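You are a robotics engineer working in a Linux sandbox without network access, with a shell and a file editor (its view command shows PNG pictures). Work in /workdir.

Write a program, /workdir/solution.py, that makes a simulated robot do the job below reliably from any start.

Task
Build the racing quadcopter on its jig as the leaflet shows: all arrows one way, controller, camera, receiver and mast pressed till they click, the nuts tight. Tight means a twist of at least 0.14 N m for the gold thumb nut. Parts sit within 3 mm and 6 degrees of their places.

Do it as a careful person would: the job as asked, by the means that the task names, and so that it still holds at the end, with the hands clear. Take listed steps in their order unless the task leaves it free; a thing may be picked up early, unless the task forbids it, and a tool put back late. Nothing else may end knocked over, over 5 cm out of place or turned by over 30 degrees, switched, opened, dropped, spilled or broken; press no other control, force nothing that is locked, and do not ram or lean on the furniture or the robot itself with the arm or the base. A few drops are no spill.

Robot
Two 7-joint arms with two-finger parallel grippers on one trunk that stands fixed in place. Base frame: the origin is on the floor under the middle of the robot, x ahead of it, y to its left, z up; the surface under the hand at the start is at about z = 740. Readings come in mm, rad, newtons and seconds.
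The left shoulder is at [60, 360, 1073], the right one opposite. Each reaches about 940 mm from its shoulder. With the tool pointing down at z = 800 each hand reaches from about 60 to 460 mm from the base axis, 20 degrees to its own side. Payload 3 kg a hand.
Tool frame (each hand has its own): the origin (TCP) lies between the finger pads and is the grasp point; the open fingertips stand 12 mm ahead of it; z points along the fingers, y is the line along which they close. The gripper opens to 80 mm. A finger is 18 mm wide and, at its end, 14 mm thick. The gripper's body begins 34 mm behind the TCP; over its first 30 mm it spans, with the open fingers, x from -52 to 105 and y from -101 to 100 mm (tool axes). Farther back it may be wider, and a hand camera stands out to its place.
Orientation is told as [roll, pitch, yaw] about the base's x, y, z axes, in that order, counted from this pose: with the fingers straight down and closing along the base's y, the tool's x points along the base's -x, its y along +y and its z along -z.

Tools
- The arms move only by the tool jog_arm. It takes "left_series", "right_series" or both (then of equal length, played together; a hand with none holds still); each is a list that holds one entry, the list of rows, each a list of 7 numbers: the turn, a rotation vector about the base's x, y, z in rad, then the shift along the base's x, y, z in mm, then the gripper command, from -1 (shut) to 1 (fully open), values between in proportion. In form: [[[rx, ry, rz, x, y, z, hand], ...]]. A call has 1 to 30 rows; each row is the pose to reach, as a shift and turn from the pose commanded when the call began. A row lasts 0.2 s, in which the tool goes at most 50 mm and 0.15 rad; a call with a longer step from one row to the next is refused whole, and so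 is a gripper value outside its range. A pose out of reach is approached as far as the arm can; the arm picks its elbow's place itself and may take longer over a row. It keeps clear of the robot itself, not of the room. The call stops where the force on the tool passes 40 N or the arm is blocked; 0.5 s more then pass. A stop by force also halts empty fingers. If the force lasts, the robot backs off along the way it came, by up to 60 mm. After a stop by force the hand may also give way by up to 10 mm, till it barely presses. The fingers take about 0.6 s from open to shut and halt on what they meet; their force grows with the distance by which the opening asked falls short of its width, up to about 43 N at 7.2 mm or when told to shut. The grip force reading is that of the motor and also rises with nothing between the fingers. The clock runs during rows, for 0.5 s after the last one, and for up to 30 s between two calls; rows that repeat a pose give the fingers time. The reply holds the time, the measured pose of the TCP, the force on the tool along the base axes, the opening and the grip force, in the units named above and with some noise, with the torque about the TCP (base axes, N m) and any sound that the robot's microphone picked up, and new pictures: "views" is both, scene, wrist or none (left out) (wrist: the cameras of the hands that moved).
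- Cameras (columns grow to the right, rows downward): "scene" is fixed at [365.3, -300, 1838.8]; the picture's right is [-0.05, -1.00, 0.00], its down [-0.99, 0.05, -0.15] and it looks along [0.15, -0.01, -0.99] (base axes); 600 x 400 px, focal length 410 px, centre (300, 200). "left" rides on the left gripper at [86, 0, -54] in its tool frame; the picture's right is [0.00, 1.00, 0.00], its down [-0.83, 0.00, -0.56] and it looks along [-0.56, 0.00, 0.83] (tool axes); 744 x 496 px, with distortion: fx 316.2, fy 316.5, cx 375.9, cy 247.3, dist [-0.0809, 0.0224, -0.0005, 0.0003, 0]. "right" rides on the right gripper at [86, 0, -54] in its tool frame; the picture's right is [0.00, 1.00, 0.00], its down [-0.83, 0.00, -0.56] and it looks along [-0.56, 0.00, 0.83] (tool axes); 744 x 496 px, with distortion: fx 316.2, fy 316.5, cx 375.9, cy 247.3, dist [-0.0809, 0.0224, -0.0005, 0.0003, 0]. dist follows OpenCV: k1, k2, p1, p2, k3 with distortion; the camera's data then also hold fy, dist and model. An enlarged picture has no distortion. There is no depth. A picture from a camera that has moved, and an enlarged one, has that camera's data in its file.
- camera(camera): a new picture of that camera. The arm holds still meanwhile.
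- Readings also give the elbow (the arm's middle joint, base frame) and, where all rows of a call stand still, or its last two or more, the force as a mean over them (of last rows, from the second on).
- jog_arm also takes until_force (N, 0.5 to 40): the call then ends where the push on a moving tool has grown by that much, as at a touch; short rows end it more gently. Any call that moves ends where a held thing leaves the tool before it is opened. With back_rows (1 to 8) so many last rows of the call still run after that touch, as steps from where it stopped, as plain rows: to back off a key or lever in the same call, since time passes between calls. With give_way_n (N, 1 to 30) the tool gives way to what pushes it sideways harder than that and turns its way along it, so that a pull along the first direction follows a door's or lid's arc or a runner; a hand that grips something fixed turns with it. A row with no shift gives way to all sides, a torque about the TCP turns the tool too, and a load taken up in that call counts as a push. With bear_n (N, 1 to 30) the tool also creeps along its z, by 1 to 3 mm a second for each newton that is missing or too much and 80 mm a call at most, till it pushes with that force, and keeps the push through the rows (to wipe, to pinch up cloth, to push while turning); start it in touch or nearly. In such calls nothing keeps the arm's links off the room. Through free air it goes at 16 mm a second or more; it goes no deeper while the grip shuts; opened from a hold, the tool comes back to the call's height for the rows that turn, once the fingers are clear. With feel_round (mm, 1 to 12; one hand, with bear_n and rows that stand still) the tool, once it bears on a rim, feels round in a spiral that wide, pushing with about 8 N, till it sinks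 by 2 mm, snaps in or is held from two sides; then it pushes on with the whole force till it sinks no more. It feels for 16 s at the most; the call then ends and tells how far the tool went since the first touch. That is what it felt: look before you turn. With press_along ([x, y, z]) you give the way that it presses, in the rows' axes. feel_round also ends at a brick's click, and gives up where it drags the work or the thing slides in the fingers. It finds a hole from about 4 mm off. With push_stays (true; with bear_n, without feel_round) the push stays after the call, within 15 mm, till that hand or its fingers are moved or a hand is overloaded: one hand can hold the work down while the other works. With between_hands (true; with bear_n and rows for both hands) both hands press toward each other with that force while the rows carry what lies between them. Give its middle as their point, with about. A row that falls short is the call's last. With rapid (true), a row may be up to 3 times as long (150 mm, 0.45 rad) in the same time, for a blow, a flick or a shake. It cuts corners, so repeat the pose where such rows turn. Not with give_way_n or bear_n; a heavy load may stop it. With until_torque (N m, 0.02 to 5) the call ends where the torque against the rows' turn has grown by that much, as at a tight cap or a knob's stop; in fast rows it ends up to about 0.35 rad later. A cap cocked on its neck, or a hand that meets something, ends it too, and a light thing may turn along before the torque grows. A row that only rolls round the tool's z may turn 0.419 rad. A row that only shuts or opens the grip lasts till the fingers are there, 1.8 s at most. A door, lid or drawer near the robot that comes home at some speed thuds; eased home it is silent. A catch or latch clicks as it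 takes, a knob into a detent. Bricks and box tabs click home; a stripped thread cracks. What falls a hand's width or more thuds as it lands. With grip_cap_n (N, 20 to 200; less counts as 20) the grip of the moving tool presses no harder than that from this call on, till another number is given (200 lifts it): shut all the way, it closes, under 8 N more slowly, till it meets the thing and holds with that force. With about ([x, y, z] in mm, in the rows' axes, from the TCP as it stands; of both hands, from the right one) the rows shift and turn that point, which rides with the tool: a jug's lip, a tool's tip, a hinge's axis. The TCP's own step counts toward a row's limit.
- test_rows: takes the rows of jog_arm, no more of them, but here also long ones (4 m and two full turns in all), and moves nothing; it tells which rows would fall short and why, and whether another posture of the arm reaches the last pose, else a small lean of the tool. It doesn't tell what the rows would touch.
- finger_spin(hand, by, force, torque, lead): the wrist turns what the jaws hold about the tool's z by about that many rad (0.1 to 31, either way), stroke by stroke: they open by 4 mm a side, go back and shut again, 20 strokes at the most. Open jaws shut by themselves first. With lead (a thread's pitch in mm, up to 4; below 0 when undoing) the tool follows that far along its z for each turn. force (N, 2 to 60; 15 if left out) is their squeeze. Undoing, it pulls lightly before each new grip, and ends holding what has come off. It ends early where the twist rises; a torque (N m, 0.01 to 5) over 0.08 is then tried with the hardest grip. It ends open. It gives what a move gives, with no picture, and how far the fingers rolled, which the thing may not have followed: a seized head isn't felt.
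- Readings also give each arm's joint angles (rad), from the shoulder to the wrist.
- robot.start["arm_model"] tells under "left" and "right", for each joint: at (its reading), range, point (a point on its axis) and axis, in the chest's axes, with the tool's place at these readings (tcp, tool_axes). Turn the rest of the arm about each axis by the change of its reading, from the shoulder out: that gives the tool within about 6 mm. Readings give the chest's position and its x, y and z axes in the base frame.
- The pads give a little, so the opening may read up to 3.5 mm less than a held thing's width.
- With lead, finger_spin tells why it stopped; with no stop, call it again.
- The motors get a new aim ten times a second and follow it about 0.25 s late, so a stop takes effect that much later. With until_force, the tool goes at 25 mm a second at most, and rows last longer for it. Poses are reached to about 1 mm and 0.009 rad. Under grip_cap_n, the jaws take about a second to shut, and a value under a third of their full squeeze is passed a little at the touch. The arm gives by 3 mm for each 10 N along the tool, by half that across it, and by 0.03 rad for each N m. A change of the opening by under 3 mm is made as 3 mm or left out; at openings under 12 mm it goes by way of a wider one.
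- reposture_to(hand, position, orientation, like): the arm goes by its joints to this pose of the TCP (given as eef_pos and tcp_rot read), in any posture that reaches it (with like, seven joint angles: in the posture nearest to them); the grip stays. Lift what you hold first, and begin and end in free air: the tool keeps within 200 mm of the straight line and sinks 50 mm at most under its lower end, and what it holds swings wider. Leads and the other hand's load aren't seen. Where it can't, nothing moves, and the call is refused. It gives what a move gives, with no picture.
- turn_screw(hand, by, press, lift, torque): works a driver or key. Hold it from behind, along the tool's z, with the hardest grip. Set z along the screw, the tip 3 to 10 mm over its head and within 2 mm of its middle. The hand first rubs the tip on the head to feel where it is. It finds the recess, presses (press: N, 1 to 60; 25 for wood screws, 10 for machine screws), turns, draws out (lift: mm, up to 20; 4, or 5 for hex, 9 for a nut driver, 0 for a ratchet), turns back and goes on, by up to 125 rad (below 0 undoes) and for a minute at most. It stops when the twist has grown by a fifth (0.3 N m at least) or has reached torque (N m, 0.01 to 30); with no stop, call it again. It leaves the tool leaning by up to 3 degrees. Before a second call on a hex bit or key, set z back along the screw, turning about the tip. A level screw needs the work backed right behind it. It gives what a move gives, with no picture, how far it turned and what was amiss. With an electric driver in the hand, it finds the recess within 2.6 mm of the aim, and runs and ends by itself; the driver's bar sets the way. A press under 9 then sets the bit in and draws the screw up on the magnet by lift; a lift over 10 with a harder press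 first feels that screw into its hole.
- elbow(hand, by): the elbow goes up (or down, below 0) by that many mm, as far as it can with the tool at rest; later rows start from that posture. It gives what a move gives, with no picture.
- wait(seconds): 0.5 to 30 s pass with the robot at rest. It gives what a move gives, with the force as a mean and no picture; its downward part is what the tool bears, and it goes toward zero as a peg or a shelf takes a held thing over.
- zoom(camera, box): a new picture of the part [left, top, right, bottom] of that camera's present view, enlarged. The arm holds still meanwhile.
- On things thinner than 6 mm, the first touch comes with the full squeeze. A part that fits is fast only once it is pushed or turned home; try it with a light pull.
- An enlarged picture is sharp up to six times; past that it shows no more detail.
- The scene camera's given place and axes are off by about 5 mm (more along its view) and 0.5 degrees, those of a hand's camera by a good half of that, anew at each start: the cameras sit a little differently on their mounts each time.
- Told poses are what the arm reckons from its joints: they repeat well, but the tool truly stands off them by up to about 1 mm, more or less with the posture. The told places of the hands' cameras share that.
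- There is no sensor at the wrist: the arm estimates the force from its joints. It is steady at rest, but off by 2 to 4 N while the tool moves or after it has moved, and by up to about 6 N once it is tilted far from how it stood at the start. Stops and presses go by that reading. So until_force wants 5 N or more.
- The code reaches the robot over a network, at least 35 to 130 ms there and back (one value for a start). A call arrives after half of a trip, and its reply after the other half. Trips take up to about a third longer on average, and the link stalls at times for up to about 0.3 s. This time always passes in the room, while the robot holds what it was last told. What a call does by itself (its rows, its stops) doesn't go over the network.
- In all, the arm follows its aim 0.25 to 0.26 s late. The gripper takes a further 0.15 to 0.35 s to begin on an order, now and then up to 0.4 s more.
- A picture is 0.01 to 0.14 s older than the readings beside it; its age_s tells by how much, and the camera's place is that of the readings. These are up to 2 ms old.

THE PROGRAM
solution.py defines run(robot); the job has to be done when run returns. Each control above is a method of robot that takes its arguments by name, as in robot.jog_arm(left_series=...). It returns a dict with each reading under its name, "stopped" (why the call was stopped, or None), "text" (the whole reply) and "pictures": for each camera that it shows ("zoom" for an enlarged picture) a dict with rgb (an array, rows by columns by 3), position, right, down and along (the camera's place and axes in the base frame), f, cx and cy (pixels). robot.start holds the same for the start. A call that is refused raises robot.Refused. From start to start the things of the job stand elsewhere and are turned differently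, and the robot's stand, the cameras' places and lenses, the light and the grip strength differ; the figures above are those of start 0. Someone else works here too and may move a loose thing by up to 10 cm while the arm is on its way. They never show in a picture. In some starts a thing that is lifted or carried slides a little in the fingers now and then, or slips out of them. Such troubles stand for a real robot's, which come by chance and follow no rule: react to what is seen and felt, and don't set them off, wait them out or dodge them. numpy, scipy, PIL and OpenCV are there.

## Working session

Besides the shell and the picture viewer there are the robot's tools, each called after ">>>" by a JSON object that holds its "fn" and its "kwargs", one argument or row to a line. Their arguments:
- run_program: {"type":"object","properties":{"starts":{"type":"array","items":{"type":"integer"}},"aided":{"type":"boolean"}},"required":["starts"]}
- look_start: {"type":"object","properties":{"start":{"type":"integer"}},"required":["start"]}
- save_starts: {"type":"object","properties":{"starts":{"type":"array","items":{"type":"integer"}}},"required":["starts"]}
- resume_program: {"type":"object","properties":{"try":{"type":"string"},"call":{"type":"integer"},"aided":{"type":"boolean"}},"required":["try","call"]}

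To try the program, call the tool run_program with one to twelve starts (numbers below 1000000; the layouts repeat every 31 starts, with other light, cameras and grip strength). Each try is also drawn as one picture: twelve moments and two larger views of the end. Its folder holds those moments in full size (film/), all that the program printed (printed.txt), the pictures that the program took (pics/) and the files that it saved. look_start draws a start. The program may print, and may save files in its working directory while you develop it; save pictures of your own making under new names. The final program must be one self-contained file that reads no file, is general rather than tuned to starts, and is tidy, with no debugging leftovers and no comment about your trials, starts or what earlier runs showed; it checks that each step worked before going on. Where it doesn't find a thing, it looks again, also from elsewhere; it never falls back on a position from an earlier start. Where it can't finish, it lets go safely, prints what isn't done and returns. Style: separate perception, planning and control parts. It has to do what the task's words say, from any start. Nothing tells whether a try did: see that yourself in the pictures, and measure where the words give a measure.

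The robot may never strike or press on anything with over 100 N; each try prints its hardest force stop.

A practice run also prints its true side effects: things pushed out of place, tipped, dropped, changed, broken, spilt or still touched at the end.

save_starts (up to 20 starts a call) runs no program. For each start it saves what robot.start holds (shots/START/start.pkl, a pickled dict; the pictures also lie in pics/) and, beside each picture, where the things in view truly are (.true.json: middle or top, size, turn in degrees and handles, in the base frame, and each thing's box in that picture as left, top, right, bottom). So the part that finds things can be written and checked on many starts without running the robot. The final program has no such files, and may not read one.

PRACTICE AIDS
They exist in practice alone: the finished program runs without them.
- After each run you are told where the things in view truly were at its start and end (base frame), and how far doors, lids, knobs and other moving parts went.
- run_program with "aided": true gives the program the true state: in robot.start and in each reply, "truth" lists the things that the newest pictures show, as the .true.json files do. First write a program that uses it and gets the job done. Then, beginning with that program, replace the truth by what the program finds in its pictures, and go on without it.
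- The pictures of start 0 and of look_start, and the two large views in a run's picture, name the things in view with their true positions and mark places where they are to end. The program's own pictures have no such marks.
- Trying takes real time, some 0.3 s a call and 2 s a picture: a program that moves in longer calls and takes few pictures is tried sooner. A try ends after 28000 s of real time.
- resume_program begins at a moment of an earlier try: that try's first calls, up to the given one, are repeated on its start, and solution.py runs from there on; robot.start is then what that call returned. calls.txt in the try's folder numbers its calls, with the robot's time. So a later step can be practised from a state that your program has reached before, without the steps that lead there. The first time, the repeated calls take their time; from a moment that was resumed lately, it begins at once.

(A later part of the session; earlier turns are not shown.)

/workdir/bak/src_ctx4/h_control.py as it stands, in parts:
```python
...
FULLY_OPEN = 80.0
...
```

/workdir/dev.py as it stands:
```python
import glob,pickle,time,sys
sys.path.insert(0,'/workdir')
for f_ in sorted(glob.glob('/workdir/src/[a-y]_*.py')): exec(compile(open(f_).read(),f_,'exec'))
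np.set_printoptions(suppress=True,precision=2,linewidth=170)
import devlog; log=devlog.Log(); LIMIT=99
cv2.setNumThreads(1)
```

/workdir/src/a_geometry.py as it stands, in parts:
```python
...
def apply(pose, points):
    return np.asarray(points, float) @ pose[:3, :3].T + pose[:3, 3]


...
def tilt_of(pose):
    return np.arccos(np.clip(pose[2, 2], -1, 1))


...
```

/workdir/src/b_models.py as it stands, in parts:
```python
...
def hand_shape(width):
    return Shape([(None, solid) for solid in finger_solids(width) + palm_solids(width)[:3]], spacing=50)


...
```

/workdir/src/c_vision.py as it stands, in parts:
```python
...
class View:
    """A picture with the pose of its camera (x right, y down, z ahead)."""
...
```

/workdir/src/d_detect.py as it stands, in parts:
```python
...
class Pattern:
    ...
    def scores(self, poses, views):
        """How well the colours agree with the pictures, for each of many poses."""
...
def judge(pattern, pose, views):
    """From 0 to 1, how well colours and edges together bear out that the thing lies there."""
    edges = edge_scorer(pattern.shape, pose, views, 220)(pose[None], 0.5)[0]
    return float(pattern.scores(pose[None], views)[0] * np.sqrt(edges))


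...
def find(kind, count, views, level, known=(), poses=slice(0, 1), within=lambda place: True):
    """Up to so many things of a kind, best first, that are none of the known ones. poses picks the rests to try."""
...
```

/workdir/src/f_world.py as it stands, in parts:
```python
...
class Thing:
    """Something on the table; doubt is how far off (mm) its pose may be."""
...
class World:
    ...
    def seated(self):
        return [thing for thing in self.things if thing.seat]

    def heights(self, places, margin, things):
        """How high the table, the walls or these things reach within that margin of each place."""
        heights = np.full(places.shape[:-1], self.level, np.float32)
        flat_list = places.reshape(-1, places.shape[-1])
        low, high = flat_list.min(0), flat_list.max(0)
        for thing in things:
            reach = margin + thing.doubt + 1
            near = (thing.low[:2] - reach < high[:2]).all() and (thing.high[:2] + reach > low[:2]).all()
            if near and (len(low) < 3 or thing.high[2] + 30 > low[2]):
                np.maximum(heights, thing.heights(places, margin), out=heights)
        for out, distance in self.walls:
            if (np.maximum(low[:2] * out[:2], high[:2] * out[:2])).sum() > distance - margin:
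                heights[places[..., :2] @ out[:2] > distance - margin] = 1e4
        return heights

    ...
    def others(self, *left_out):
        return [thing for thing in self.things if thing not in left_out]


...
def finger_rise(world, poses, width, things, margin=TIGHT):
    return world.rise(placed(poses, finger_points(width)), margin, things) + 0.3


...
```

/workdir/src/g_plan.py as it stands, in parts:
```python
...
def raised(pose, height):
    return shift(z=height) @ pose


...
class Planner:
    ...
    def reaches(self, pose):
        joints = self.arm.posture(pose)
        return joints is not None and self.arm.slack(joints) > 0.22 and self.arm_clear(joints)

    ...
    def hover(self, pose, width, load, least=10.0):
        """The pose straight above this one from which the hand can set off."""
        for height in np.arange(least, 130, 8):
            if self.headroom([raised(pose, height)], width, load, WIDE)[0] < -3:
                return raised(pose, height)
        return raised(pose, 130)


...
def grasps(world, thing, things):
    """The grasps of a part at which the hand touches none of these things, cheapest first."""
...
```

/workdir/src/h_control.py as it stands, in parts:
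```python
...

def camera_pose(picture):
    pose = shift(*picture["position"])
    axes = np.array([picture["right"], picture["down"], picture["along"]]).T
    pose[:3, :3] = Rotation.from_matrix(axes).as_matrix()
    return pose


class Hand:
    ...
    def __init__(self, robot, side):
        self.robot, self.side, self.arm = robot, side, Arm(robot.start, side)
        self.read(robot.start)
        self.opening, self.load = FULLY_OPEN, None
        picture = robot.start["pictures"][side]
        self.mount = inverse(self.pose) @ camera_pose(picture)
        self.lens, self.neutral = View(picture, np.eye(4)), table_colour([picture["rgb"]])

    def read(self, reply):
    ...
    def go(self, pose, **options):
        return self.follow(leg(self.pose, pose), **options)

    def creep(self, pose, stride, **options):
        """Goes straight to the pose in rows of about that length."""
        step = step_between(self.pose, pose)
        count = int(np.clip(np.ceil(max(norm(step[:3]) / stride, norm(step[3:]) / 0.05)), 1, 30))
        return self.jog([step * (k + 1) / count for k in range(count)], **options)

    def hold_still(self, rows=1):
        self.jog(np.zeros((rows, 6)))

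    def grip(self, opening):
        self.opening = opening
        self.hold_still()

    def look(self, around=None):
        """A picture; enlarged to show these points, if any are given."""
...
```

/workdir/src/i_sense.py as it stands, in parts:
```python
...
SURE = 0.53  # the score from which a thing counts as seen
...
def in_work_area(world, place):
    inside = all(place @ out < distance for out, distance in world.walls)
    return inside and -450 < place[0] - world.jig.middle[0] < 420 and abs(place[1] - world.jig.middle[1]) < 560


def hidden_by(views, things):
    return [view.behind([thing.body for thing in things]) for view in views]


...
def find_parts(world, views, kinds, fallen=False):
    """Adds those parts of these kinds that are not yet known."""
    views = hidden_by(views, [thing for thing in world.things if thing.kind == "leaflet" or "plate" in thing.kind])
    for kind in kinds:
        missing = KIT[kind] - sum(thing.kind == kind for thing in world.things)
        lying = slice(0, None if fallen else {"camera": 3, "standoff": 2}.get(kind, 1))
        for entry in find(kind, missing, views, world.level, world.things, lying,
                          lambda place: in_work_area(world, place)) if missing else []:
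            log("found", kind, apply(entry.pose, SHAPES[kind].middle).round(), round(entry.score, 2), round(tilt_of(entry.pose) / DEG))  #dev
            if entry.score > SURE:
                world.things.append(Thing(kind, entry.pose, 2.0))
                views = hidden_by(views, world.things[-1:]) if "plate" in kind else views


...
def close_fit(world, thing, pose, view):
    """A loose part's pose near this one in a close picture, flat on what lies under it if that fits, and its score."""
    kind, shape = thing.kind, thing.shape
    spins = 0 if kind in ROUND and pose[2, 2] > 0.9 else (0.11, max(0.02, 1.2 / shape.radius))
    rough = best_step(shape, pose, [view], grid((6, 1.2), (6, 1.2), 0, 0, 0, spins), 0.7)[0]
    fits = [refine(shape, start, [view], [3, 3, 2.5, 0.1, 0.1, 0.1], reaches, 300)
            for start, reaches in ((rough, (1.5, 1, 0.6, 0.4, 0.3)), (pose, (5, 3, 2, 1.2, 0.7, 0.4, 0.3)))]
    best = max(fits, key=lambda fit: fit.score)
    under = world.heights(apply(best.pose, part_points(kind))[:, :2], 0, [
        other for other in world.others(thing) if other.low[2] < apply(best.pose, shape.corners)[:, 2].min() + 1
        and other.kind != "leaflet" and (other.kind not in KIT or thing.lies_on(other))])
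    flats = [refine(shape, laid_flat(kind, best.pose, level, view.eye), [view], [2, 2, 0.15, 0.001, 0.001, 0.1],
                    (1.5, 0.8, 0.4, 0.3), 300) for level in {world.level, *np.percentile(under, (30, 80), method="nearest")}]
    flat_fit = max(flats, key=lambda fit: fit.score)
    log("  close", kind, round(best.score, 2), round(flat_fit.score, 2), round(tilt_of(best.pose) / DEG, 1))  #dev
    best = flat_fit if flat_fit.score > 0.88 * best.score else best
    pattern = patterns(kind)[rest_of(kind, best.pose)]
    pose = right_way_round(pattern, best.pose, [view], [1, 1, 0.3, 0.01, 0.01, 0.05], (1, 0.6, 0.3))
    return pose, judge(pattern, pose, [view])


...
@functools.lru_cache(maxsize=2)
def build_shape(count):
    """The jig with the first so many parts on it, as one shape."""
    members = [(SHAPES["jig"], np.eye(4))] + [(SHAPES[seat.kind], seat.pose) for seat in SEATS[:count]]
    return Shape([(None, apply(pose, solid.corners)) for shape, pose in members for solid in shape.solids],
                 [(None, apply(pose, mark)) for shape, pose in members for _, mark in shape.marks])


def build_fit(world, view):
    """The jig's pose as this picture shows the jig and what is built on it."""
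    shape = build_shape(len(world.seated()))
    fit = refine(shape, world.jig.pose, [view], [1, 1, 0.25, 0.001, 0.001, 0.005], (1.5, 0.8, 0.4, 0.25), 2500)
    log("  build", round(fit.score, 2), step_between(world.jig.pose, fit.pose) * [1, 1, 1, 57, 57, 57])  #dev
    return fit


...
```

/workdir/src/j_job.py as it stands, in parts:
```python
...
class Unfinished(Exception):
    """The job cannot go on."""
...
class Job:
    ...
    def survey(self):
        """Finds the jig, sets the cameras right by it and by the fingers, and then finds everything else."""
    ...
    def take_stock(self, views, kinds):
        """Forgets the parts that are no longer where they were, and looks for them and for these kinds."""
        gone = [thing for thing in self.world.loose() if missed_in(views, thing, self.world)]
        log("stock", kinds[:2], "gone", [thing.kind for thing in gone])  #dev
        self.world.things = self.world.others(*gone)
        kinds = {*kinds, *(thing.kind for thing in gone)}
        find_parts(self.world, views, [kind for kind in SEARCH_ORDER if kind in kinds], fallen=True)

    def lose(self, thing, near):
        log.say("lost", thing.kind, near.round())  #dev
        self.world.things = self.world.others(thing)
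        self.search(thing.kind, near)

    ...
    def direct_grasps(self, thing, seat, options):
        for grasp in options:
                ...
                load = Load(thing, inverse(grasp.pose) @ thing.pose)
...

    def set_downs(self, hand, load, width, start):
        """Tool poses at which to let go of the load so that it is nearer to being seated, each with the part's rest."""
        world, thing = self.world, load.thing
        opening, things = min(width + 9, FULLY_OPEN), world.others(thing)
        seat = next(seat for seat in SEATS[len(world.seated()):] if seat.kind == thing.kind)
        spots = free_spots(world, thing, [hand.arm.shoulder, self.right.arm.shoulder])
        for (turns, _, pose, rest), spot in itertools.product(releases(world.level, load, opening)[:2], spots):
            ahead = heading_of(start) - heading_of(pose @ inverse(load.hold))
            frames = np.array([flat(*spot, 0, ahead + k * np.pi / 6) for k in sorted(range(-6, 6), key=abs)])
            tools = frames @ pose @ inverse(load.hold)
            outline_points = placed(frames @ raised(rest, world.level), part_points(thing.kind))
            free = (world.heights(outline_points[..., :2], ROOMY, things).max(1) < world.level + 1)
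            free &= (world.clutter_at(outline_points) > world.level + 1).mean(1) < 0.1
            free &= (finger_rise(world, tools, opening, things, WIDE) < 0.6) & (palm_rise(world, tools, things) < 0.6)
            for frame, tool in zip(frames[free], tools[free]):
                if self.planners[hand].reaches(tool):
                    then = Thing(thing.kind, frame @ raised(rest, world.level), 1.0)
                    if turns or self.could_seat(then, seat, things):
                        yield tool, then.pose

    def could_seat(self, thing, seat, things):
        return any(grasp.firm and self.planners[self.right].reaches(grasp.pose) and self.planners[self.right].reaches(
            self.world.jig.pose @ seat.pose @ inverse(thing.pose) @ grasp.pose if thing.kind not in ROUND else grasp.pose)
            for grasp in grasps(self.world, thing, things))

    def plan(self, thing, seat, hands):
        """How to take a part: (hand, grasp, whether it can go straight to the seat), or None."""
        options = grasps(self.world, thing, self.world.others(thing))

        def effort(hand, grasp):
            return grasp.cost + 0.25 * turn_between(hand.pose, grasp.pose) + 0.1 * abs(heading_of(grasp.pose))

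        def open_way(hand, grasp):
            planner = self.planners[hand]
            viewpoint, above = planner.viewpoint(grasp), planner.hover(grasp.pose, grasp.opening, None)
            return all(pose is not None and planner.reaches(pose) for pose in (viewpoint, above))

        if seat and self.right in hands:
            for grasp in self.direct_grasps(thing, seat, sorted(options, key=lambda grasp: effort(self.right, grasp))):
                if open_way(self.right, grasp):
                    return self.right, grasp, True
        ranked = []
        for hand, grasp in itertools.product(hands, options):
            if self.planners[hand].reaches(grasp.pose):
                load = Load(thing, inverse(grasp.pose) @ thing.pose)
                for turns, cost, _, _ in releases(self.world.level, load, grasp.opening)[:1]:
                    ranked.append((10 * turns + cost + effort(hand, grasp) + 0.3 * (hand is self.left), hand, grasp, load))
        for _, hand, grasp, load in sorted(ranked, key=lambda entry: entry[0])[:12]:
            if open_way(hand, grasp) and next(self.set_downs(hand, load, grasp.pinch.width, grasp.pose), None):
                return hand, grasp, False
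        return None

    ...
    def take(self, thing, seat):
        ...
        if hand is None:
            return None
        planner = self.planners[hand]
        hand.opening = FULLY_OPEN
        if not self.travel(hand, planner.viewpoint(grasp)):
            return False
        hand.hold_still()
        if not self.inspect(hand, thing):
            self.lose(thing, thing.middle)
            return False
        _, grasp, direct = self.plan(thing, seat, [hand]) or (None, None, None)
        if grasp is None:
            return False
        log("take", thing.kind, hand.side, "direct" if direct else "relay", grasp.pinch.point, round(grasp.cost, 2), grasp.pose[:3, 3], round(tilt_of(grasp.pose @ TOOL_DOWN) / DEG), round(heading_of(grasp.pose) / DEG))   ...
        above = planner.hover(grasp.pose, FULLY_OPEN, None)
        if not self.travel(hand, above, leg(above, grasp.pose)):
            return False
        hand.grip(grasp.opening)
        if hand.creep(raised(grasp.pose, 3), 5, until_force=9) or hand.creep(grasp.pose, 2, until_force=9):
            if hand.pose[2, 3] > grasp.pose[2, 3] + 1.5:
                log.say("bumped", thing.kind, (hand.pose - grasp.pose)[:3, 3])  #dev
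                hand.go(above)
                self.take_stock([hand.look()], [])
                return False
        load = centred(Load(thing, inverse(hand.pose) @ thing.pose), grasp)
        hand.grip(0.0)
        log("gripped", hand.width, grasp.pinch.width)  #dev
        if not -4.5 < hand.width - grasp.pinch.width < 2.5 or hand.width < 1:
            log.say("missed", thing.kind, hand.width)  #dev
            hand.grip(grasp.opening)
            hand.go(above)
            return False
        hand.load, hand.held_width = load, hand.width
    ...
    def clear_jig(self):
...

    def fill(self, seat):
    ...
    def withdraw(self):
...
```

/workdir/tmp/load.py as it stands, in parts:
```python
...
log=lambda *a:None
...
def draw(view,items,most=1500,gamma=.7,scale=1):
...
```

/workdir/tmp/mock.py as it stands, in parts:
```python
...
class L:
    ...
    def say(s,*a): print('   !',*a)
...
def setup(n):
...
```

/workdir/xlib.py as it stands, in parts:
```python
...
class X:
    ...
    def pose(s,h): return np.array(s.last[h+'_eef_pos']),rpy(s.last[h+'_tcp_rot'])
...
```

View /workdir/runs/013_start35/film.png

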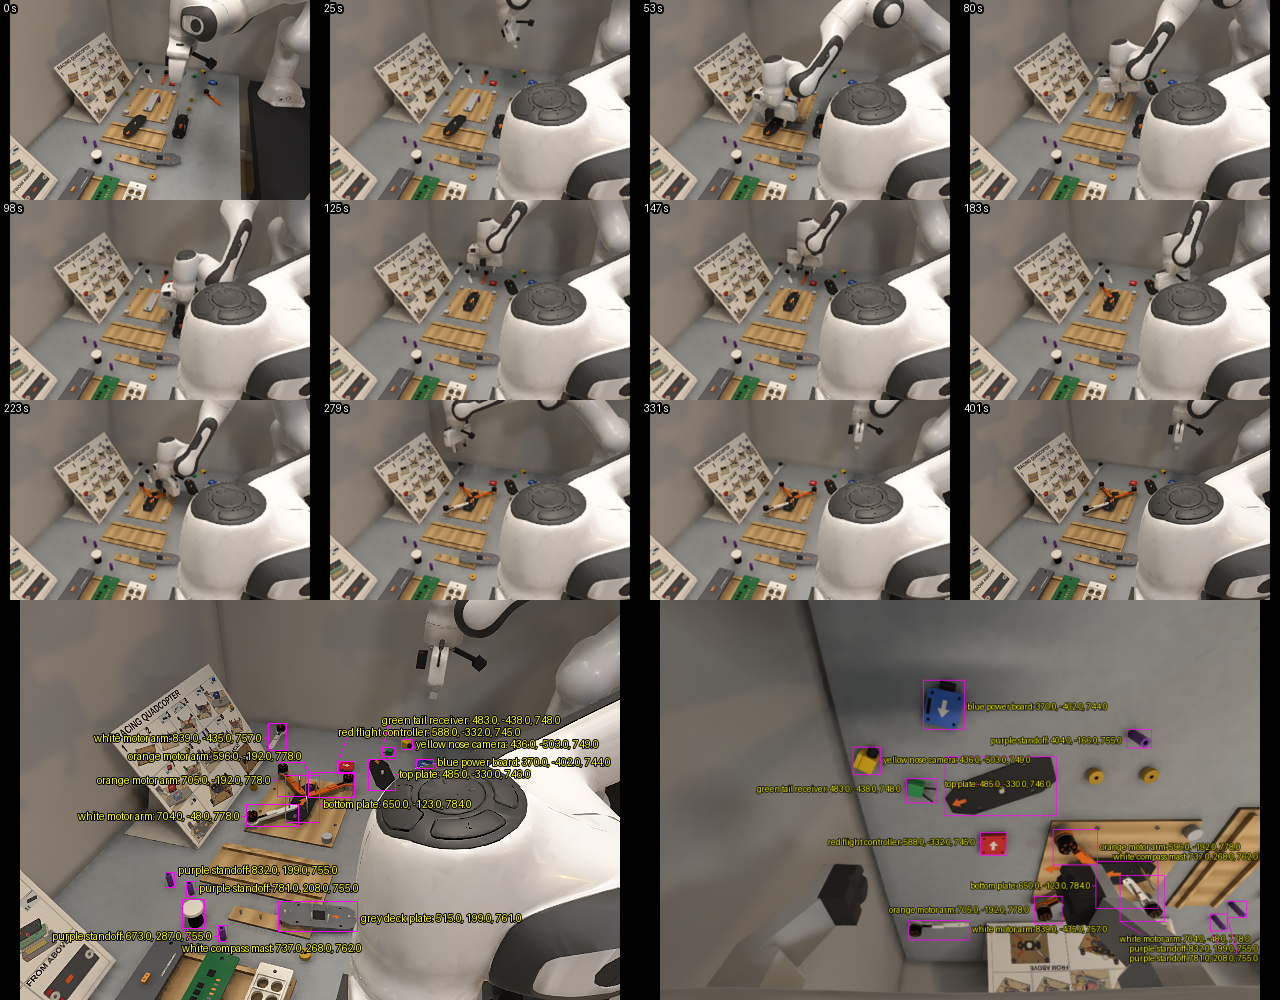

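```bash
cd /workdir && grep -n -B3 -A3 "stopped in" runs/013_start35/calls_log.txt | cut -c1-330 | head -40; echo; grep -n -A16 "124.6 take orange" runs/013_start35/calls_log.txt | cut -c1-200 | tail -14;  grep -n -A8 "130.4 gripped" runs/013_start35/calls_log.txt | cut -c1-260
```

```text
228-   jog right n=2 last=[-0.   -0.   -0.   -0.4   0.13 -3.19 -0.29] {'until_force': 9}
229-   -> 129.4 r [ 651.3 -376.9  752. ] F[-1.2 -1.3  3.8] w28.1 q[-0.05 -1.65]   
230-   jog right n=1 last=[ 0.  0.  0.  0.  0.  0. -1.] {}
231:   -> 130.4 r [ 650.7 -376.9  752.7] F[-0.2 -1.   0.8] w15.6 q[-0.04 -1.65] stopped in row 1 (right hand): the force on the tool passed its limit at 40 N (the readings are from after the stop); the commanded pose is now the measured one ['stops so far: 1, the hardest at 40 N'] {'right_mean force': [-2.19, -1.48, 6.14], 'stop
232- 130.4 gripped 15.6 15.4
233-   jog right n=3 last=[ 0.  0.  0.  0.  0. 12. -1.] {}
234-   -> 131.6 r [ 650.9 -376.7  763.7] F[-1.3  1.   0.2] w10.9 q[-0.04 -1.65]  ['stops so far: 1, the hardest at 40 N'] {'stops so far': '1, the hardest at 40 N'}

224-   jog right n=1 last=[ 0.    0.    0.    0.    0.    0.   -0.29] {}
225-   -> 127.4 r [ 651.  -376.7  761.7] F[ 0.  -1.7  0.8] w28.1 q[-0.04 -1.67]   {'right_mean force': [0.02, -1.59, 0.73]}
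226-   jog right n=2 last=[-0.   -0.   -0.    0.1  -0.07 -6.89 -0.29] {'until_force': 9}
227-   -> 128.4 r [ 651.5 -376.9  755. ] F[-0.4 -1.9  1.1] w28.1 q[-0.04 -1.67]   
228-   jog right n=2 last=[-0.   -0.   -0.   -0.4   0.13 -3.19 -0.29] {'until_force': 9}
229-   -> 129.4 r [ 651.3 -376.9  752. ] F[-1.2 -1.3  3.8] w28.1 q[-0.05 -1.65]   
230-   jog right n=1 last=[ 0.  0.  0.  0.  0.  0. -1.] {}
231-   -> 130.4 r [ 650.7 -376.9  752.7] F[-0.2 -1.   0.8] w15.6 q[-0.04 -1.65] stopped in row 1 (right hand): the force on the tool passed its limit at 40 N (the readings are from after the stop); th
232- 130.4 gripped 15.6 15.4
233-   jog right n=3 last=[ 0.  0.  0.  0.  0. 12. -1.] {}
234-   -> 131.6 r [ 650.9 -376.7  763.7] F[-1.3  1.   0.2] w10.9 q[-0.04 -1.65]  ['stops so far: 1, the hardest at 40 N'] {'stops so far': '1, the hardest at 40 N'}
235-   jog right n=1 last=[ 0.  0.  0.  0.  0. 20. -1.] {}
236-   -> 132.4 r [ 650.5 -376.7  783.1] F[-0.2  0.7 -0.6] w10.9 q[-0.05 -1.65]  ['stops so far: 1, the hardest at 40 N'] {'stops so far': '1, the hardest at 40 N'}
237- 132.4 lost orange arm [ 650. -377.  740.]
232: 130.4 gripped 15.6 15.4
233-   jog right n=3 last=[ 0.  0.  0.  0.  0. 12. -1.] {}
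234-   -> 131.6 r [ 650.9 -376.7  763.7] F[-1.3  1.   0.2] w10.9 q[-0.04 -1.65]  ['stops so far: 1, the hardest at 40 N'] {'stops so far': '1, the hardest at 40 N'}
235-   jog right n=1 last=[ 0.  0.  0.  0.  0. 20. -1.] {}
236-   -> 132.4 r [ 650.5 -376.7  783.1] F[-0.2  0.7 -0.6] w10.9 q[-0.05 -1.65]  ['stops so far: 1, the hardest at 40 N'] {'stops so far': '1, the hardest at 40 N'}
237- 132.4 lost orange arm [ 650. -377.  740.]
238-   jog right n=11 last=[ -0.15   0.11  -1.3  -99.27 -36.95 116.6    1.  ] {}
239-   -> 135.2 r [ 551.9 -413.4  900.3] F[-0.1 -0.3  0.1] w79.8 q[-0.39 -0.38]  ['stops so far: 1, the hardest at 40 N'] {'stops so far': '1, the hardest at 40 N'}
240-   jog right n=1 last=[0. 0. 0. 0. 0. 0. 1.] {}
```

```bash
cd /workdir && grep -n -A32 "found deck" runs/013_start32/log.txt | grep -v found | cut -c1-200 | head -20; grep -n -A24 "take deck" runs/013_start32/calls_log.txt | cut -c1-330 | head -30
```

```text
37-  40.0 missing Counter() [('jig', array([ 650., -120.,  752.])), ('leaflet', array([912., 590., 873.])), ('leaflet', array([ 913., -120.,  873.])), ('rack', array([668., 114., 747.])), ('peg strip'
38-   view 11
39-  54.2   close deck plate 0.84 0.83 0.2
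40-  54.2 inspect deck plate 0.76 [ 0.26  0.89  0.16 -0.11 -0.6  -0.16]
41-  54.2 take deck plate right relay (-10, 0, 1.5) 1.18 [ 575.34 -137.56  758.96] 15 -99
42-  60.3 gripped 56.8 58
43-  63.0 lost deck plate [ 575. -138.  739.]
44-   view 12
45-   view 13
46-  70.5 stock ['deck plate'] gone []
48-   view 14
49-  74.9   close standoff 0.92 0.92 0.2
50-  74.9 inspect standoff 0.7 [ 0.54  0.82  0.01 -0.65  0.16  3.86]
51-  74.9 take standoff right relay (0, 0, 24) 0.0 [664.82 -32.39 776.53] 0 -5
52-  81.4 gripped 10.4 12
53-   view 15
54-  83.5   held standoff 0.97 [ 0.38 -0.3  -0.46  0.92  0.28 -0.01] 0.97 [ 0.8  -0.35 -0.89  1.07 -0.08  0.04]
55-  83.5 set down standoff [474.99 -94.96 739.46] 1
56-   view 16
57-  87.4   held standoff 0.96 [ 0.23 -0.03 -0.21  0.13 -0.18  0.  ] 0.96 [ 0.39 -0.04 -0.39  0.15 -0.33  0.04]
91:  54.2 take deck plate right relay (-10, 0, 1.5) 1.18 [ 575.34 -137.56  758.96] 15 -99
92-   jog right n=2 last=[ -0.     0.    -0.     2.94  13.14 -30.94   1.  ] {}
93-   -> 56.0 r [ 576.  -137.7  777.1] F[-0.9 -2.2  0.6] w80.0 q[0.05 1.52]   
94-   jog right n=1 last=[0.   0.   0.   0.   0.   0.   0.77] {}
95-   -> 57.0 r [ 575.5 -137.2  776.7] F[-1.9 -1.7  0. ] w71.1 q[0.05 1.52]   {'right_mean force': [-1.86, -1.76, 0.18]}
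96-   jog right n=3 last=[ -0.    -0.    -0.01  -0.16  -0.36 -14.74   0.77] {'until_force': 9}
97-   -> 58.2 r [ 575.6 -138.1  761.7] F[-1.6 -0.6  1.2] w71.1 q[0.07 1.51]   
98-   jog right n=2 last=[-0.   -0.    0.   -0.26  0.54 -2.74  0.77] {'until_force': 9}
99-   -> 59.2 r [ 575.7 -138.1  760.8] F[-2.   0.1  3.9] w70.9 q[0.07 1.5 ]   
100-   jog right n=1 last=[ 0.  0.  0.  0.  0.  0. -1.] {}
101-   -> 60.3 r [ 574.9 -138.   760.7] F[-0.7 -1.4 -0.6] w56.8 q[0.07 1.5 ] stopped in row 1 (right hand): the force on the tool passed its limit at 40 N (the readings are from after the stop); the commanded pose is now the measured one ['stops so far: 1, the hardest at 40 N'] {'right_mean force': [-2.3, -0.1, 4.43], 'stops so 
102-  60.3 gripped 56.8 58
103-   jog right n=3 last=[ 0.  0.  0.  0.  0. 12. -1.] {}
104-   -> 62.1 r [ 574.6 -137.6  773. ] F[ 0.  -2.2 -1.1] w32.7 q[0.06 1.52]  ['stops so far: 1, the hardest at 40 N'] {'stops so far': '1, the hardest at 40 N'}
105-   jog right n=1 last=[ 0.  0.  0.  0.  0. 20. -1.] {}
106-   -> 63.0 r [ 574.7 -137.7  792.3] F[-1.3 -1.9 -1.2] w32.7 q[0.03 1.55]  ['stops so far: 1, the hardest at 40 N'] {'stops so far': '1, the hardest at 40 N'}
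107-  63.0 lost deck plate [ 575. -138.  739.]
108-   jog right n=16 last=[ -0.06  -0.07   2.01 -21.36 -48.34 107.74   1.  ] {}
109-   -> 66.8 r [ 553.3 -186.1  900.3] F[-0.1 -1.  -1. ] w79.4 q[0.13 0.07]  ['stops so far: 1, the hardest at 40 N'] {'stops so far': '1, the hardest at 40 N'}
110-   jog right n=1 last=[0. 0. 0. 0. 0. 0. 1.] {}
111-   -> 67.6 r [ 552.9 -185.9  900.2] F[-0.4 -1.6 -1.7] w79.4 q[0.13 0.08]  ['stops so far: 1, the hardest at 40 N'] {'right_mean force': [-0.27, -1.64, -1.73], 'stops so far': '1, the hardest at 40 N'}
112-   view 12
113-   jog right n=6 last=[  0.    -0.    -0.56   1.46 100.09  -0.16   1.  ] {}
114-   -> 69.6 r [554.5 -85.6 900.2] F[ 0.3 -1.7 -0.2] w79.4 q[0.14 0.69]  ['stops so far: 1, the hardest at 40 N'] {'stops so far': '1, the hardest at 40 N'}
115-   jog right n=1 last=[0. 0. 0. 0. 0. 0. 1.] {}
```

```bash
cd /workdir && grep -n " 12[5-9]\.\| 13[01]\." runs/013_start35/calls.txt | cut -c1-150; grep -B3 "gripped" runs/013_start35/calls_log.txt | grep -v "jog\|--" | cut -c1-110
```

```text
94:94 126.0 s jog_arm
95:95 127.4 s jog_arm
96:96 128.4 s jog_arm
97:97 129.4 s jog_arm
98:98 130.4 s jog_arm
99:99 131.6 s jog_arm
   -> 55.2 r [668.4  58.4 766. ] F[-0.9  1.9  3.6] w71.0 q[ 0.19 -0.81]   
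   -> 56.9 r [668.9  57.  765.8] F[-1.2  1.   4.3] w57.2 q[ 0.2  -0.82]   {'right_mean force': [-1.05, 1.23, 4
  56.9 gripped 57.2 58
   -> 80.7 r [ 616.2 -141.8  776.7] F[-1.6  0.4  1.6] w24.7 q[-0.27  1.35]   
   -> 81.9 r [ 615.9 -141.3  776.8] F[-1.7  0.5  1.5] w10.9 q[-0.27  1.35]   {'right_mean force': [-1.73, 0.45
  81.9 gripped 10.9 12
   -> 104.2 r [477.3  -1.1 752.5] F[-1.2 -0.3  1.5] w71.0 q[ 0.01 -0.86]   
   -> 105.9 r [477.3  -0.5 752.4] F[-1.6 -0.9  2.7] w57.2 q[ 0.01 -0.86]   {'right_mean force': [-1.04, -0.58,
 105.9 gripped 57.2 58
   -> 129.4 r [ 651.3 -376.9  752. ] F[-1.2 -1.3  3.8] w28.1 q[-0.05 -1.65]   
   -> 130.4 r [ 650.7 -376.9  752.7] F[-0.2 -1.   0.8] w15.6 q[-0.04 -1.65] stopped in row 1 (right hand): the
 130.4 gripped 15.6 15.4
   -> 151.6 r [ 649.5 -373.8  752.4] F[-0.8  0.6  2.1] w28.9 q[-0.1   1.45]  ['stops so far: 1, the hardest at
   -> 152.8 r [ 649.6 -373.7  752.3] F[-0.7  0.6  2.1] w14.3 q[-0.1   1.45]  ['stops so far: 1, the hardest at
 152.8 gripped 14.3 15.4
   -> 180.1 r [ 363.9 -252.1  754.1] F[-1.2 -0.4  4.9] w28.1 q[0.3  0.44]  ['stops so far: 1, the hardest at 4
   -> 181.2 r [ 363.8 -252.3  754.1] F[-1.1 -0.9  3.7] w14.0 q[0.3  0.44]  ['stops so far: 1, the hardest at 4
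 181.2 gripped 14.0 15.4
   -> 206.5 r [435.  -15.6 752.2] F[-0.1 -1.   0.8] w28.9 q[ 0.11 -1.46]  ['stops so far: 1, the hardest at 40
   -> 207.7 r [434.9 -15.6 752.1] F[-0.3 -1.1  0.9] w14.3 q[ 0.11 -1.46]  ['stops so far: 1, the hardest at 40
 207.7 gripped 14.3 15.4
   -> 237.7 r [ 735.4 -351.7  752.1] F[ 0.1 -0.1  1.6] w28.3 q[-0.18  0.94]  ['stops so far: 1, the hardest at
   -> 238.9 r [ 735.4 -351.5  752. ] F[1.9 0.5 2.5] w14.8 q[-0.18  0.94]  ['stops so far: 1, the hardest at 40
 238.9 gripped 14.8 15.8
```

```bash
cd /workdir && cat > solution.py <<'EOF'
import numpy as np
def run(robot):
    def jog(rows,**o):
        r=robot.jog_arm(right_series=[[[0,0,0,0,0,float(z),float(g)] for z,g in rows]],**o)
        return r
    def show(tag,r): print(tag,round(r['t'],1),r['right_eef_pos'][2],r['right_force'][2],r.get('right_mean force',[0,0,0])[2],r['right_width'],r['right_finger_force'],(r['stopped'] or '')[30:70])
    o=-0.29
    show('up',jog([(4,o)]*2))
    for k in range(7): show('dn',jog([(-0.8,o)]*3))
    for cap in (200,40):
      for lift in (0,1.2,2.4):
        show('lift',jog([(lift,o)]*2))
        r=jog([(0,-1)],grip_cap_n=cap); show(f'shut{cap}',r)
        show('  open',jog([(0,o)]))
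        jog([(4,o)]*2); r=jog([(-2,o),(-4,o),(-6,o),(-8,o),(-10,o)],until_force=5); show('  touch',r)
EOF
```

```text
(no output)
```

>>> {"fn": "resume_program", "kwargs": {
  "try": "013_start35",
  "call": 97,
  "aided": true
}}

```text
start 35: the program ran to its end; ended at 175 s after 38 calls; force stops 0; side effects: none; picture: runs/014_start35/film.png
truly, at the start (base frame, mm): bottom plate middle [478.0, -3.0, 766.0], turned -88.0 degrees; orange motor arm middle [651.0, -376.0, 757.0], turned -89.0 degrees; orange motor arm middle [361.0, -248.0, 757.0], turned -45.0 degrees; white motor arm middle [839.0, -435.0, 757.0], turned -87.0 degrees; white motor arm middle [742.0, -364.0, 757.0], turned -60.0 degrees; grey deck plate middle [515.0, 199.0, 761.0], turned -166.0 degrees; blue power board middle [370.0, -402.0, 744.0], turned -13.0 degrees; purple standoff middle [673.0, 287.0, 755.0], turned -105.0 degrees; purple standoff middle [832.0, 199.0, 755.0], turned 99.0 degrees; purple standoff middle [781.0, 208.0, 755.0], turned 43.0 degrees; purple standoff middle [616.0, -141.0, 761.0], turned -114.0 degrees; top plate middle [669.0, 60.0, 760.0], turned 83.0 degrees; red flight controller middle [588.0, -332.0, 745.0], turned -179.0 degrees; yellow nose camera middle [436.0, -503.0, 749.0], turned 149.0 degrees; green tail receiver middle [483.0, -438.0, 748.0], turned -106.0 degrees; white compass mast middle [737.0, 268.0, 762.0], turned -112.0 degrees
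truly, at the end (base frame, mm): bottom plate middle [650.0, -122.0, 784.0], turned -90.0 degrees; orange motor arm middle [651.0, -377.0, 757.0], turned -89.0 degrees; orange motor arm middle [361.0, -248.0, 757.0], turned -45.0 degrees; white motor arm middle [839.0, -435.0, 757.0], turned -87.0 degrees; white motor arm middle [742.0, -364.0, 757.0], turned -60.0 degrees; grey deck plate middle [515.0, 199.0, 761.0], turned -166.0 degrees; blue power board middle [370.0, -402.0, 744.0], turned -13.0 degrees; purple standoff middle [673.0, 287.0, 755.0], turned -105.0 degrees; purple standoff middle [832.0, 199.0, 755.0], turned 99.0 degrees; purple standoff middle [781.0, 208.0, 755.0], turned 43.0 degrees; purple standoff middle [404.0, -166.0, 755.0], turned -114.0 degrees; top plate middle [485.0, -330.0, 746.0], turned -67.0 degrees; red flight controller middle [588.0, -332.0, 745.0], turned -179.0 degrees; yellow nose camera middle [436.0, -503.0, 749.0], turned 149.0 degrees; green tail receiver middle [483.0, -438.0, 748.0], turned -106.0 degrees; white compass mast middle [737.0, 268.0, 762.0], turned -112.0 degrees
up 130.4 755.1 -0.3 0 28.1 0.1 
dn 131.6 755.2 -0.2 -0.26 28.1 0.1 
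dn 132.8 754.2 0.0 0.06 28.1 0.1 
dn 134.0 753.2 0.3 0.31 28.1 0.1 
dn 135.2 752.3 0.5 0.59 28.1 0.0 
dn 136.5 752.2 3.0 2.74 28.1 0.5 
dn 137.7 752.2 3.1 3.12 28.1 0.6 
dn 138.9 752.2 5.5 5.49 28.1 0.1 
lift 139.9 752.2 5.5 5.51 28.1 0.2 
shut200 141.1 752.4 5.5 5.45 14.3 39.4 
  open 142.7 752.3 0.4 0.59 28.3 0.1 
  touch 144.9 752.2 0.3 0 28.3 0.2  the force on the tool changed by as muc
lift 145.9 753.1 0.1 0 28.3 0.1 
shut200 147.1 753.1 0.2 0.12 14.3 40.0 
  open 148.1 753.1 0.2 0.07 28.3 0.0 
  touch 150.7 752.3 1.0 0 28.3 0.1  the force on the tool changed by as muc
lift 151.7 754.4 0.2 0 28.3 0.1 
shut200 152.8 754.4 0.2 0.18 14.3 39.4 
  open 154.0 754.4 0.2 0.11 28.3 0.0 
  touch 156.7 752.1 1.4 0 28.3 0.0  the force on the tool changed by as muc
lift 157.7 752.1 1.3 1.36 28.3 0.1 
shut40 158.8 752.1 1.4 1.33 14.3 39.9 
  open 160.0 752.1 1.2 1.26 28.3 0.1 
  touch 162.4 752.1 1.5 0 28.3 0.1  the force on the tool changed by as muc
lift 163.4 753.1 1.4 0 28.3 0.1 
shut40 164.8 753.1 1.3 1.32 14.3 40.2 
  open 166.2 753.1 1.4 1.29 28.3 0.0 
  touch 168.9 752.1 2.2 0 28.3 0.1  the force on the tool changed by as muc
lift 169.9 754.1 1.7 0 28.3 0.0 
shut40 171.1 754.1 1.8 1.75 14.3 40.4 
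  open 172.3 754.1 1.7 1.71 28.3 0.1 
  touch 175.0 752.1 2.1 0 28.3 0.0  the force on the tool changed by as muc
```

```bash
cd /workdir && cat >> tmp/load.py <<'EOF'
def vload(run,n):
    d=pickle.load(open(f'/workdir/runs/{run}/v{n:03d}.pkl','rb')); pic=dict(d['pic'],rgb=cv2.imdecode(d['rgb'],1))
    v=View(pic,d['camera'],[(hand_shape(round(d['width'])),d['tool'])],d['neutral'])
    w=World(d['level']); w.walls=d['walls']
    for k,p,db,s in d['things']:
        t=Thing(k,p,db); t.seat=s or None; w.things.append(t)
    if w.things: w.jig=w.things[0]
    return v,w,d
def vshow(run,ns,out='tmp/o.png',cols=3,over=True):
    ims=[]
    for n in ns:
        v,w,d=vload(run,n); it=[(t.shape,d['tool']@d['load'][1] if d['load'] and False else t.pose) for t in w.things]
        if d['load']: it.append((SHAPES[d['load'][0]],d['tool']@d['load'][1]))
        im=draw(v,it if over else [],400); im=cv2.resize(im,(620,414),interpolation=cv2.INTER_AREA); cv2.putText(im,str(n),(5,20),0,.7,(0,255,255),2); ims.append(im)
    while len(ims)%cols and len(ims)>cols: ims.append(ims[0]*0)
    cv2.imwrite('/workdir/'+out,np.vstack([np.hstack(ims[i:i+cols]) for i in range(0,len(ims),cols)]))
EOF
cat > tmp/vs.py <<'EOF'
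exec(open('/workdir/tmp/load.py').read())
a=[x for x in sys.argv[1:] if x!='-n']; vshow(a[0],[int(x) for x in a[1:]],cols=2 if len(a)-1 in(2,4) else 3,over='-n' not in sys.argv)
EOF
grep -B1 -A1 "266.1   close" runs/013_start35/log.txt | head -3; grep -A3 "70.5 stock" runs/013_start32/log.txt; python3 - <<'EOF'
exec(open('/workdir/tmp/load.py').read())
vshow('013_start32',[12,13],'tmp/a.png',2)
import re
L=open('runs/013_start35/log.txt').read().split('\n'); i=[k for k,l in enumerate(L) if '266.1   close' in l][0]; n=int(L[i-1].split()[-1])
vshow('013_start35',[n,n-1],'tmp/b.png',2)
cv2.imwrite('tmp/o.png',np.vstack([cv2.imread('tmp/a.png'),cv2.imread('tmp/b.png')]))
EOF
```

```text
   view 35
 266.1   close white arm 0.86 0.86 0.2
 266.1 inspect white arm 0.43 [ 0.37 -0.21 -0.    0.    0.    0.06]
  70.5 stock ['deck plate'] gone []
  70.5 found deck plate [ 752. -126.  754.] 0.56 166
   view 14
  74.9   close standoff 0.92 0.92 0.2
```

View /workdir/tmp/o.png

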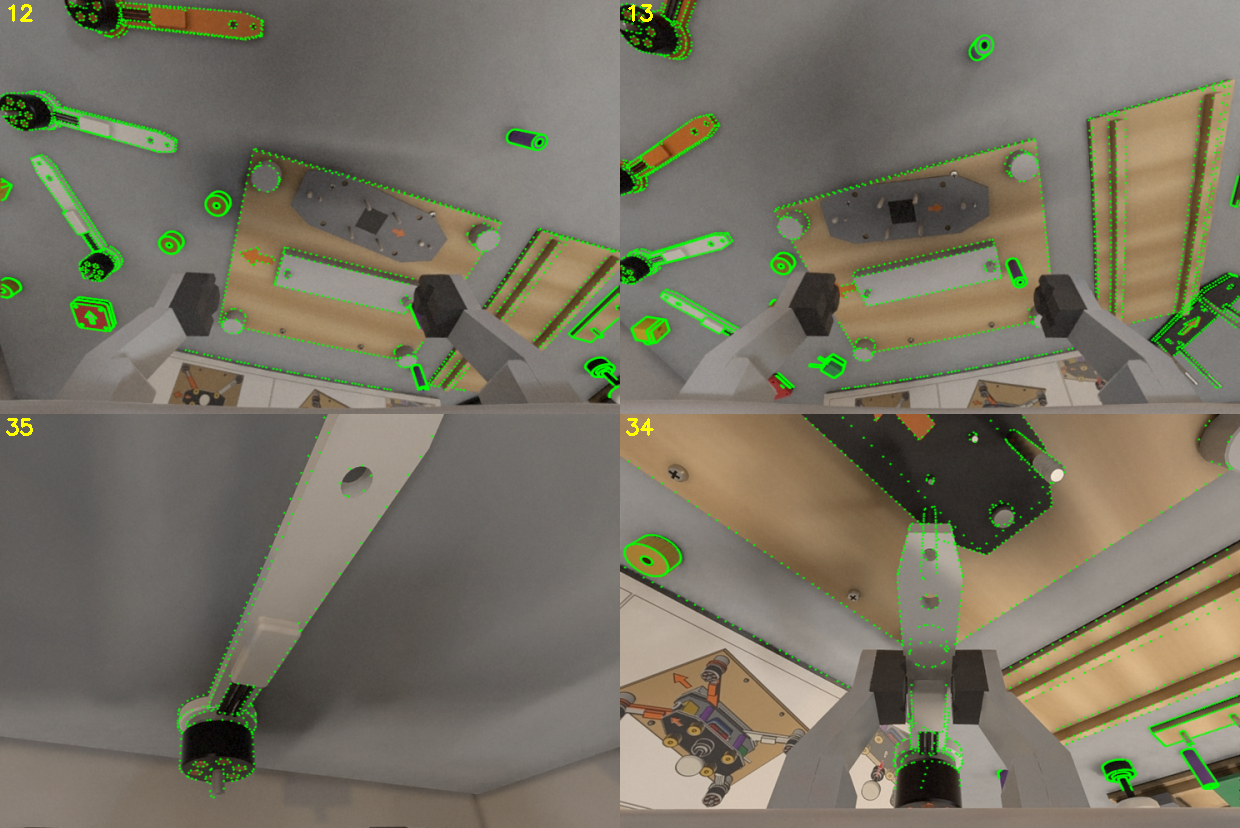

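```bash
cd /workdir
python3 - <<'EOF'
import re
def sub(f,a,b,c=1):
    s=open(f).read(); assert a in s,(f,a); open(f,'w').write(s.replace(a,b,c))
sub('src/h_control.py','''    def grip(self, opening):
        self.opening = opening
        self.hold_still()
''','''    def touch(self, pose, stride, force, near):
        """Creeps toward the pose till the hand meets something, and returns whether it did.

        The force reading wanders, so a stop that is not near the height expected counts only if it comes twice.
        """
        for _ in range(4):
            height = self.pose[2, 3]
            if not self.creep(pose, stride, until_force=force):
                return False
            if self.pose[2, 3] < near or self.pose[2, 3] > height - 0.4:
                break
        return True

    def grip(self, opening):
        """Moves the fingers; a stop by force halts them, so the order is then given again."""
        self.opening = opening
        for _ in range(3):
            if not self.jog(np.zeros((1, 6)), grip_cap_n=GRIP_CAP):
                break
''')
sub('src/h_control.py','def camera_pose','GRIP_CAP = 60.0  # above the full squeeze; it only makes the fingers shut more gently\n\n\ndef camera_pose')
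sub('src/h_control.py','self.opening, self.load = FULLY_OPEN, None','self.opening, self.load, self.held_width = FULLY_OPEN, None, 0.0')
sub('src/j_job.py','''        if hand.creep(raised(grasp.pose, 3), 5, until_force=9) or hand.creep(grasp.pose, 2, until_force=9):
            if hand.pose[2, 3] > grasp.pose[2, 3] + 1.5:
                log.say("bumped", thing.kind, (hand.pose - grasp.pose)[:3, 3])  #dev
                hand.go(above)
                self.take_stock([hand.look()], [])
                return False
''','''        grounded = finger_rise(self.world, grasp.pose[None], grasp.opening, self.world.others(thing))[0] > -1.5
        height = grasp.pose[2, 3]
        if hand.touch(raised(grasp.pose, 3), 5, 9, 0) or hand.touch(raised(grasp.pose, -4 * grounded), 1.5, 5, height + 1.5):
            if hand.pose[2, 3] > height + 2:
                log.say("bumped", thing.kind, (hand.pose - grasp.pose)[:3, 3])  #dev
                hand.go(above)
                self.take_stock([hand.look()], [])
                return False
            hand.creep(raised(hand.pose, 1.1), 2)
        elif grounded:
            hand.creep(grasp.pose, 2)
''')
sub('src/i_sense.py','''    return pose, judge(pattern, pose, [view])
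''','''    colours = pattern.scores(pose[None], [view])[0]
    log("  colours", round(colours, 2))  #dev
    return pose, best.score * min(1.0, colours / 0.5) ** 0.5
''')
sub('src/i_sense.py','''        missing = KIT[kind] - sum(thing.kind == kind for thing in world.things)
        lying = slice(0, None if fallen else {"camera": 3, "standoff": 2}.get(kind, 1))
        for entry in find(kind, missing, views, world.level, world.things, lying,
                          lambda place: in_work_area(world, place)) if missing else []:
            log("found", kind, apply(entry.pose, SHAPES[kind].middle).round(), round(entry.score, 2), round(tilt_of(entry.pose) / DEG))  #dev
            if entry.score > SURE:
                world.things.append(Thing(kind, entry.pose, 2.0))
                views = hidden_by(views, world.things[-1:]) if "plate" in kind else views
''','''        usual = {"camera": 3, "standoff": 2}.get(kind, 1)
        for lying, least in [(slice(0, usual), SURE)] + [(slice(usual, None), SURE + 0.1)] * fallen:
            missing = KIT[kind] - sum(thing.kind == kind for thing in world.things)
            for entry in find(kind, missing, views, world.level, world.things, lying,
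                              lambda place: in_work_area(world, place)) if missing else []:
                log("found", kind, apply(entry.pose, SHAPES[kind].middle).round(), round(entry.score, 2), round(tilt_of(entry.pose) / DEG))  #dev
                if entry.score > least:
                    world.things.append(Thing(kind, entry.pose, 2.0))
                    views = hidden_by(views, world.things[-1:]) if "plate" in kind else views
''')
sub('src/i_sense.py','''def build_shape(count):
    """The jig with the first so many parts on it, as one shape."""
    members = [(SHAPES["jig"], np.eye(4))] + [(SHAPES[seat.kind], seat.pose) for seat in SEATS[:count]]''','''def build_shape(filled):
    """The jig with parts on the seats of these numbers, as one shape."""
    members = [(SHAPES["jig"], np.eye(4))] + [(SHAPES[SEATS[k].kind], SEATS[k].pose) for k in filled]''')
sub('src/i_sense.py','build_shape(len(world.seated()))','build_shape(tuple(k for k, seat in enumerate(SEATS) if world.occupant(seat)))')
sub('src/f_world.py','''    def heights(self, places, margin, things):''','''    def occupant(self, seat):
        return next((thing for thing in self.things if thing.seat is seat), None)

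    def heights(self, places, margin, things):''')
sub('src/j_job.py','seat = next(seat for seat in SEATS[len(world.seated()):] if seat.kind == thing.kind)','seat = next(seat for seat in SEATS if seat.kind == thing.kind and not world.occupant(seat))')
s=open('src/j_job.py').read()
a=s.index('    def could_seat'); b=s.index('    def plan(')
s=s[:a]+'''    def open_way(self, hand, grasp):
        planner = self.planners[hand]
        viewpoint, above = planner.viewpoint(grasp), planner.hover(grasp.pose, grasp.opening, None)
        return all(pose is not None and planner.reaches(pose) for pose in (viewpoint, above))

    def could_seat(self, thing, seat, things):
        return any(self.open_way(self.right, grasp) for grasp in self.direct_grasps(thing, seat, grasps(self.world, thing, things)))

'''+s[b:]
a=s.index('        def open_way(hand'); b=s.index('        if seat and self.right in hands')
s=s[:a]+s[b:]
s=s.replace('if open_way(','if self.open_way(')
open('src/j_job.py','w').write(s)
EOF
cat > solution.py <<'EOF'
exec(open('/workdir/dev.py').read())
def run(robot):
    job=Job(robot); job.survey(); job.clear_jig()
    for seat in SEATS:
        try: job.fill(seat)
        except Unfinished as e:
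            log.say('SKIP',e)
            if job.right.load or job.left.load: break
    job.withdraw()
EOF
sed -i 's/    log("blocked_x//' src/j_job.py
python3 - <<'EOF'
s=open('/workdir/src/j_job.py').read()
s=s.replace('''            else:
                self.lose(thing, thing.middle)
        elif taken:''','''            else:
                raise Unfinished(f"the {thing.kind} cannot be reached")
        elif taken:''')
open('/workdir/src/j_job.py','w').write(s)
EOF
cat > tmp/m0.py <<'EOF'
exec(open('/workdir/tmp/mock.py').read().split("if __name__")[0])
for n in [int(a) for a in sys.argv[1:] if a!='-v']:
    setup(n); t0=time.time(); log.t=0; log.notes=[]; print('==',n)
    J.clear_jig()
    for seat in SEATS:
        try: J.fill(seat)
        except Unfinished as e:
            print('   FAILED',e,len(J.world.seated()))
            if J.right.load or J.left.load: break
    print('  ',' '.join(log.notes),f'sim {log.t:.0f} cpu {time.time()-t0:.0f}')
EOF
(timeout 550 python3 tmp/m0.py 0 1 > tmp/m1.txt 2>&1 & timeout 550 python3 tmp/m0.py 4 9 > tmp/m2.txt 2>&1; wait); cut -c1-420 tmp/m1.txt | uniq | head -50; cut -c1-420 tmp/m2.txt | uniq | head -50
```

```text
== 0
   ! travel left no route [392. 130. 803.]
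   ! blocked receiver [ 514. -683.  748.] None
   FAILED the receiver cannot be reached 8
   ! blocked nut [844. -11. 746.] None
   FAILED the nut cannot be reached 16
   ! blocked nut [844. -11. 746.] None
   FAILED the nut cannot be reached 16
   bottom plate:l>/40 orange arm:r>/15 power board:r>/28 camera:r>/28 camera:r>/15 mast:l>/15 sim 589 cpu 19
== 1
   ! blocked camera [ 652. -490.  749.] None
   FAILED the camera cannot be reached 9
   ! travel right no route [ 380. -380.  990.]
   ! travel right no route [431.  53. 762.]
   FAILED the top plate does not go onto its place 13
   ! travel right no route [ 700. -305.  804.]
   FAILED the nut does not go onto its place 16
   ! travel right no route [ 380. -380.  990.]
   deck plate:l> standoff:r> bottom plate:l> orange arm:r>/15 power board:r>/26 receiver:r>/28 standoff:l>/15 standoff:l>/26 top plate:l> nut:r>/28 mast:l>/15 sim 736 cpu 41
== 4
   ! blocked camera [ 435. -505.  748.] None
   FAILED the camera cannot be reached 9
   ! travel left no route [670. 270. 818.]
   FAILED the standoff does not go onto its place 12
   top plate:r> standoff:r> orange arm:r>/15 white arm:r>/28 deck plate:r>/9 power board:r>/15 receiver:r> standoff:l> standoff:l>/15 nut:r>/15 nut:r>/15 mast:l> sim 748 cpu 42
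== 9
   ! blocked receiver [ 526. -571.  746.] None
   FAILED the receiver cannot be reached 8
   ! blocked camera [ 931. -481.  752.] None
   FAILED the camera cannot be reached 8
   ! blocked standoff [ 771. -121.  746.] None
   FAILED the standoff cannot be reached 8
   ! blocked standoff [ 771. -121.  746.] None
   FAILED the standoff cannot be reached 8
   ! blocked standoff [ 771. -121.  746.] None
   FAILED the standoff cannot be reached 8
   ! blocked standoff [ 771. -121.  746.] None
   FAILED the standoff cannot be reached 8
   ! blocked nut [ 851. -518.  746.] None
   FAILED the nut cannot be reached 11
   ! blocked nut [ 851. -518.  746.] None
   FAILED the nut cannot be reached 11
   top plate:r> bottom plate:l> power board:r> controller:r>/15 nut:r>/15 sim 444 cpu 18
```

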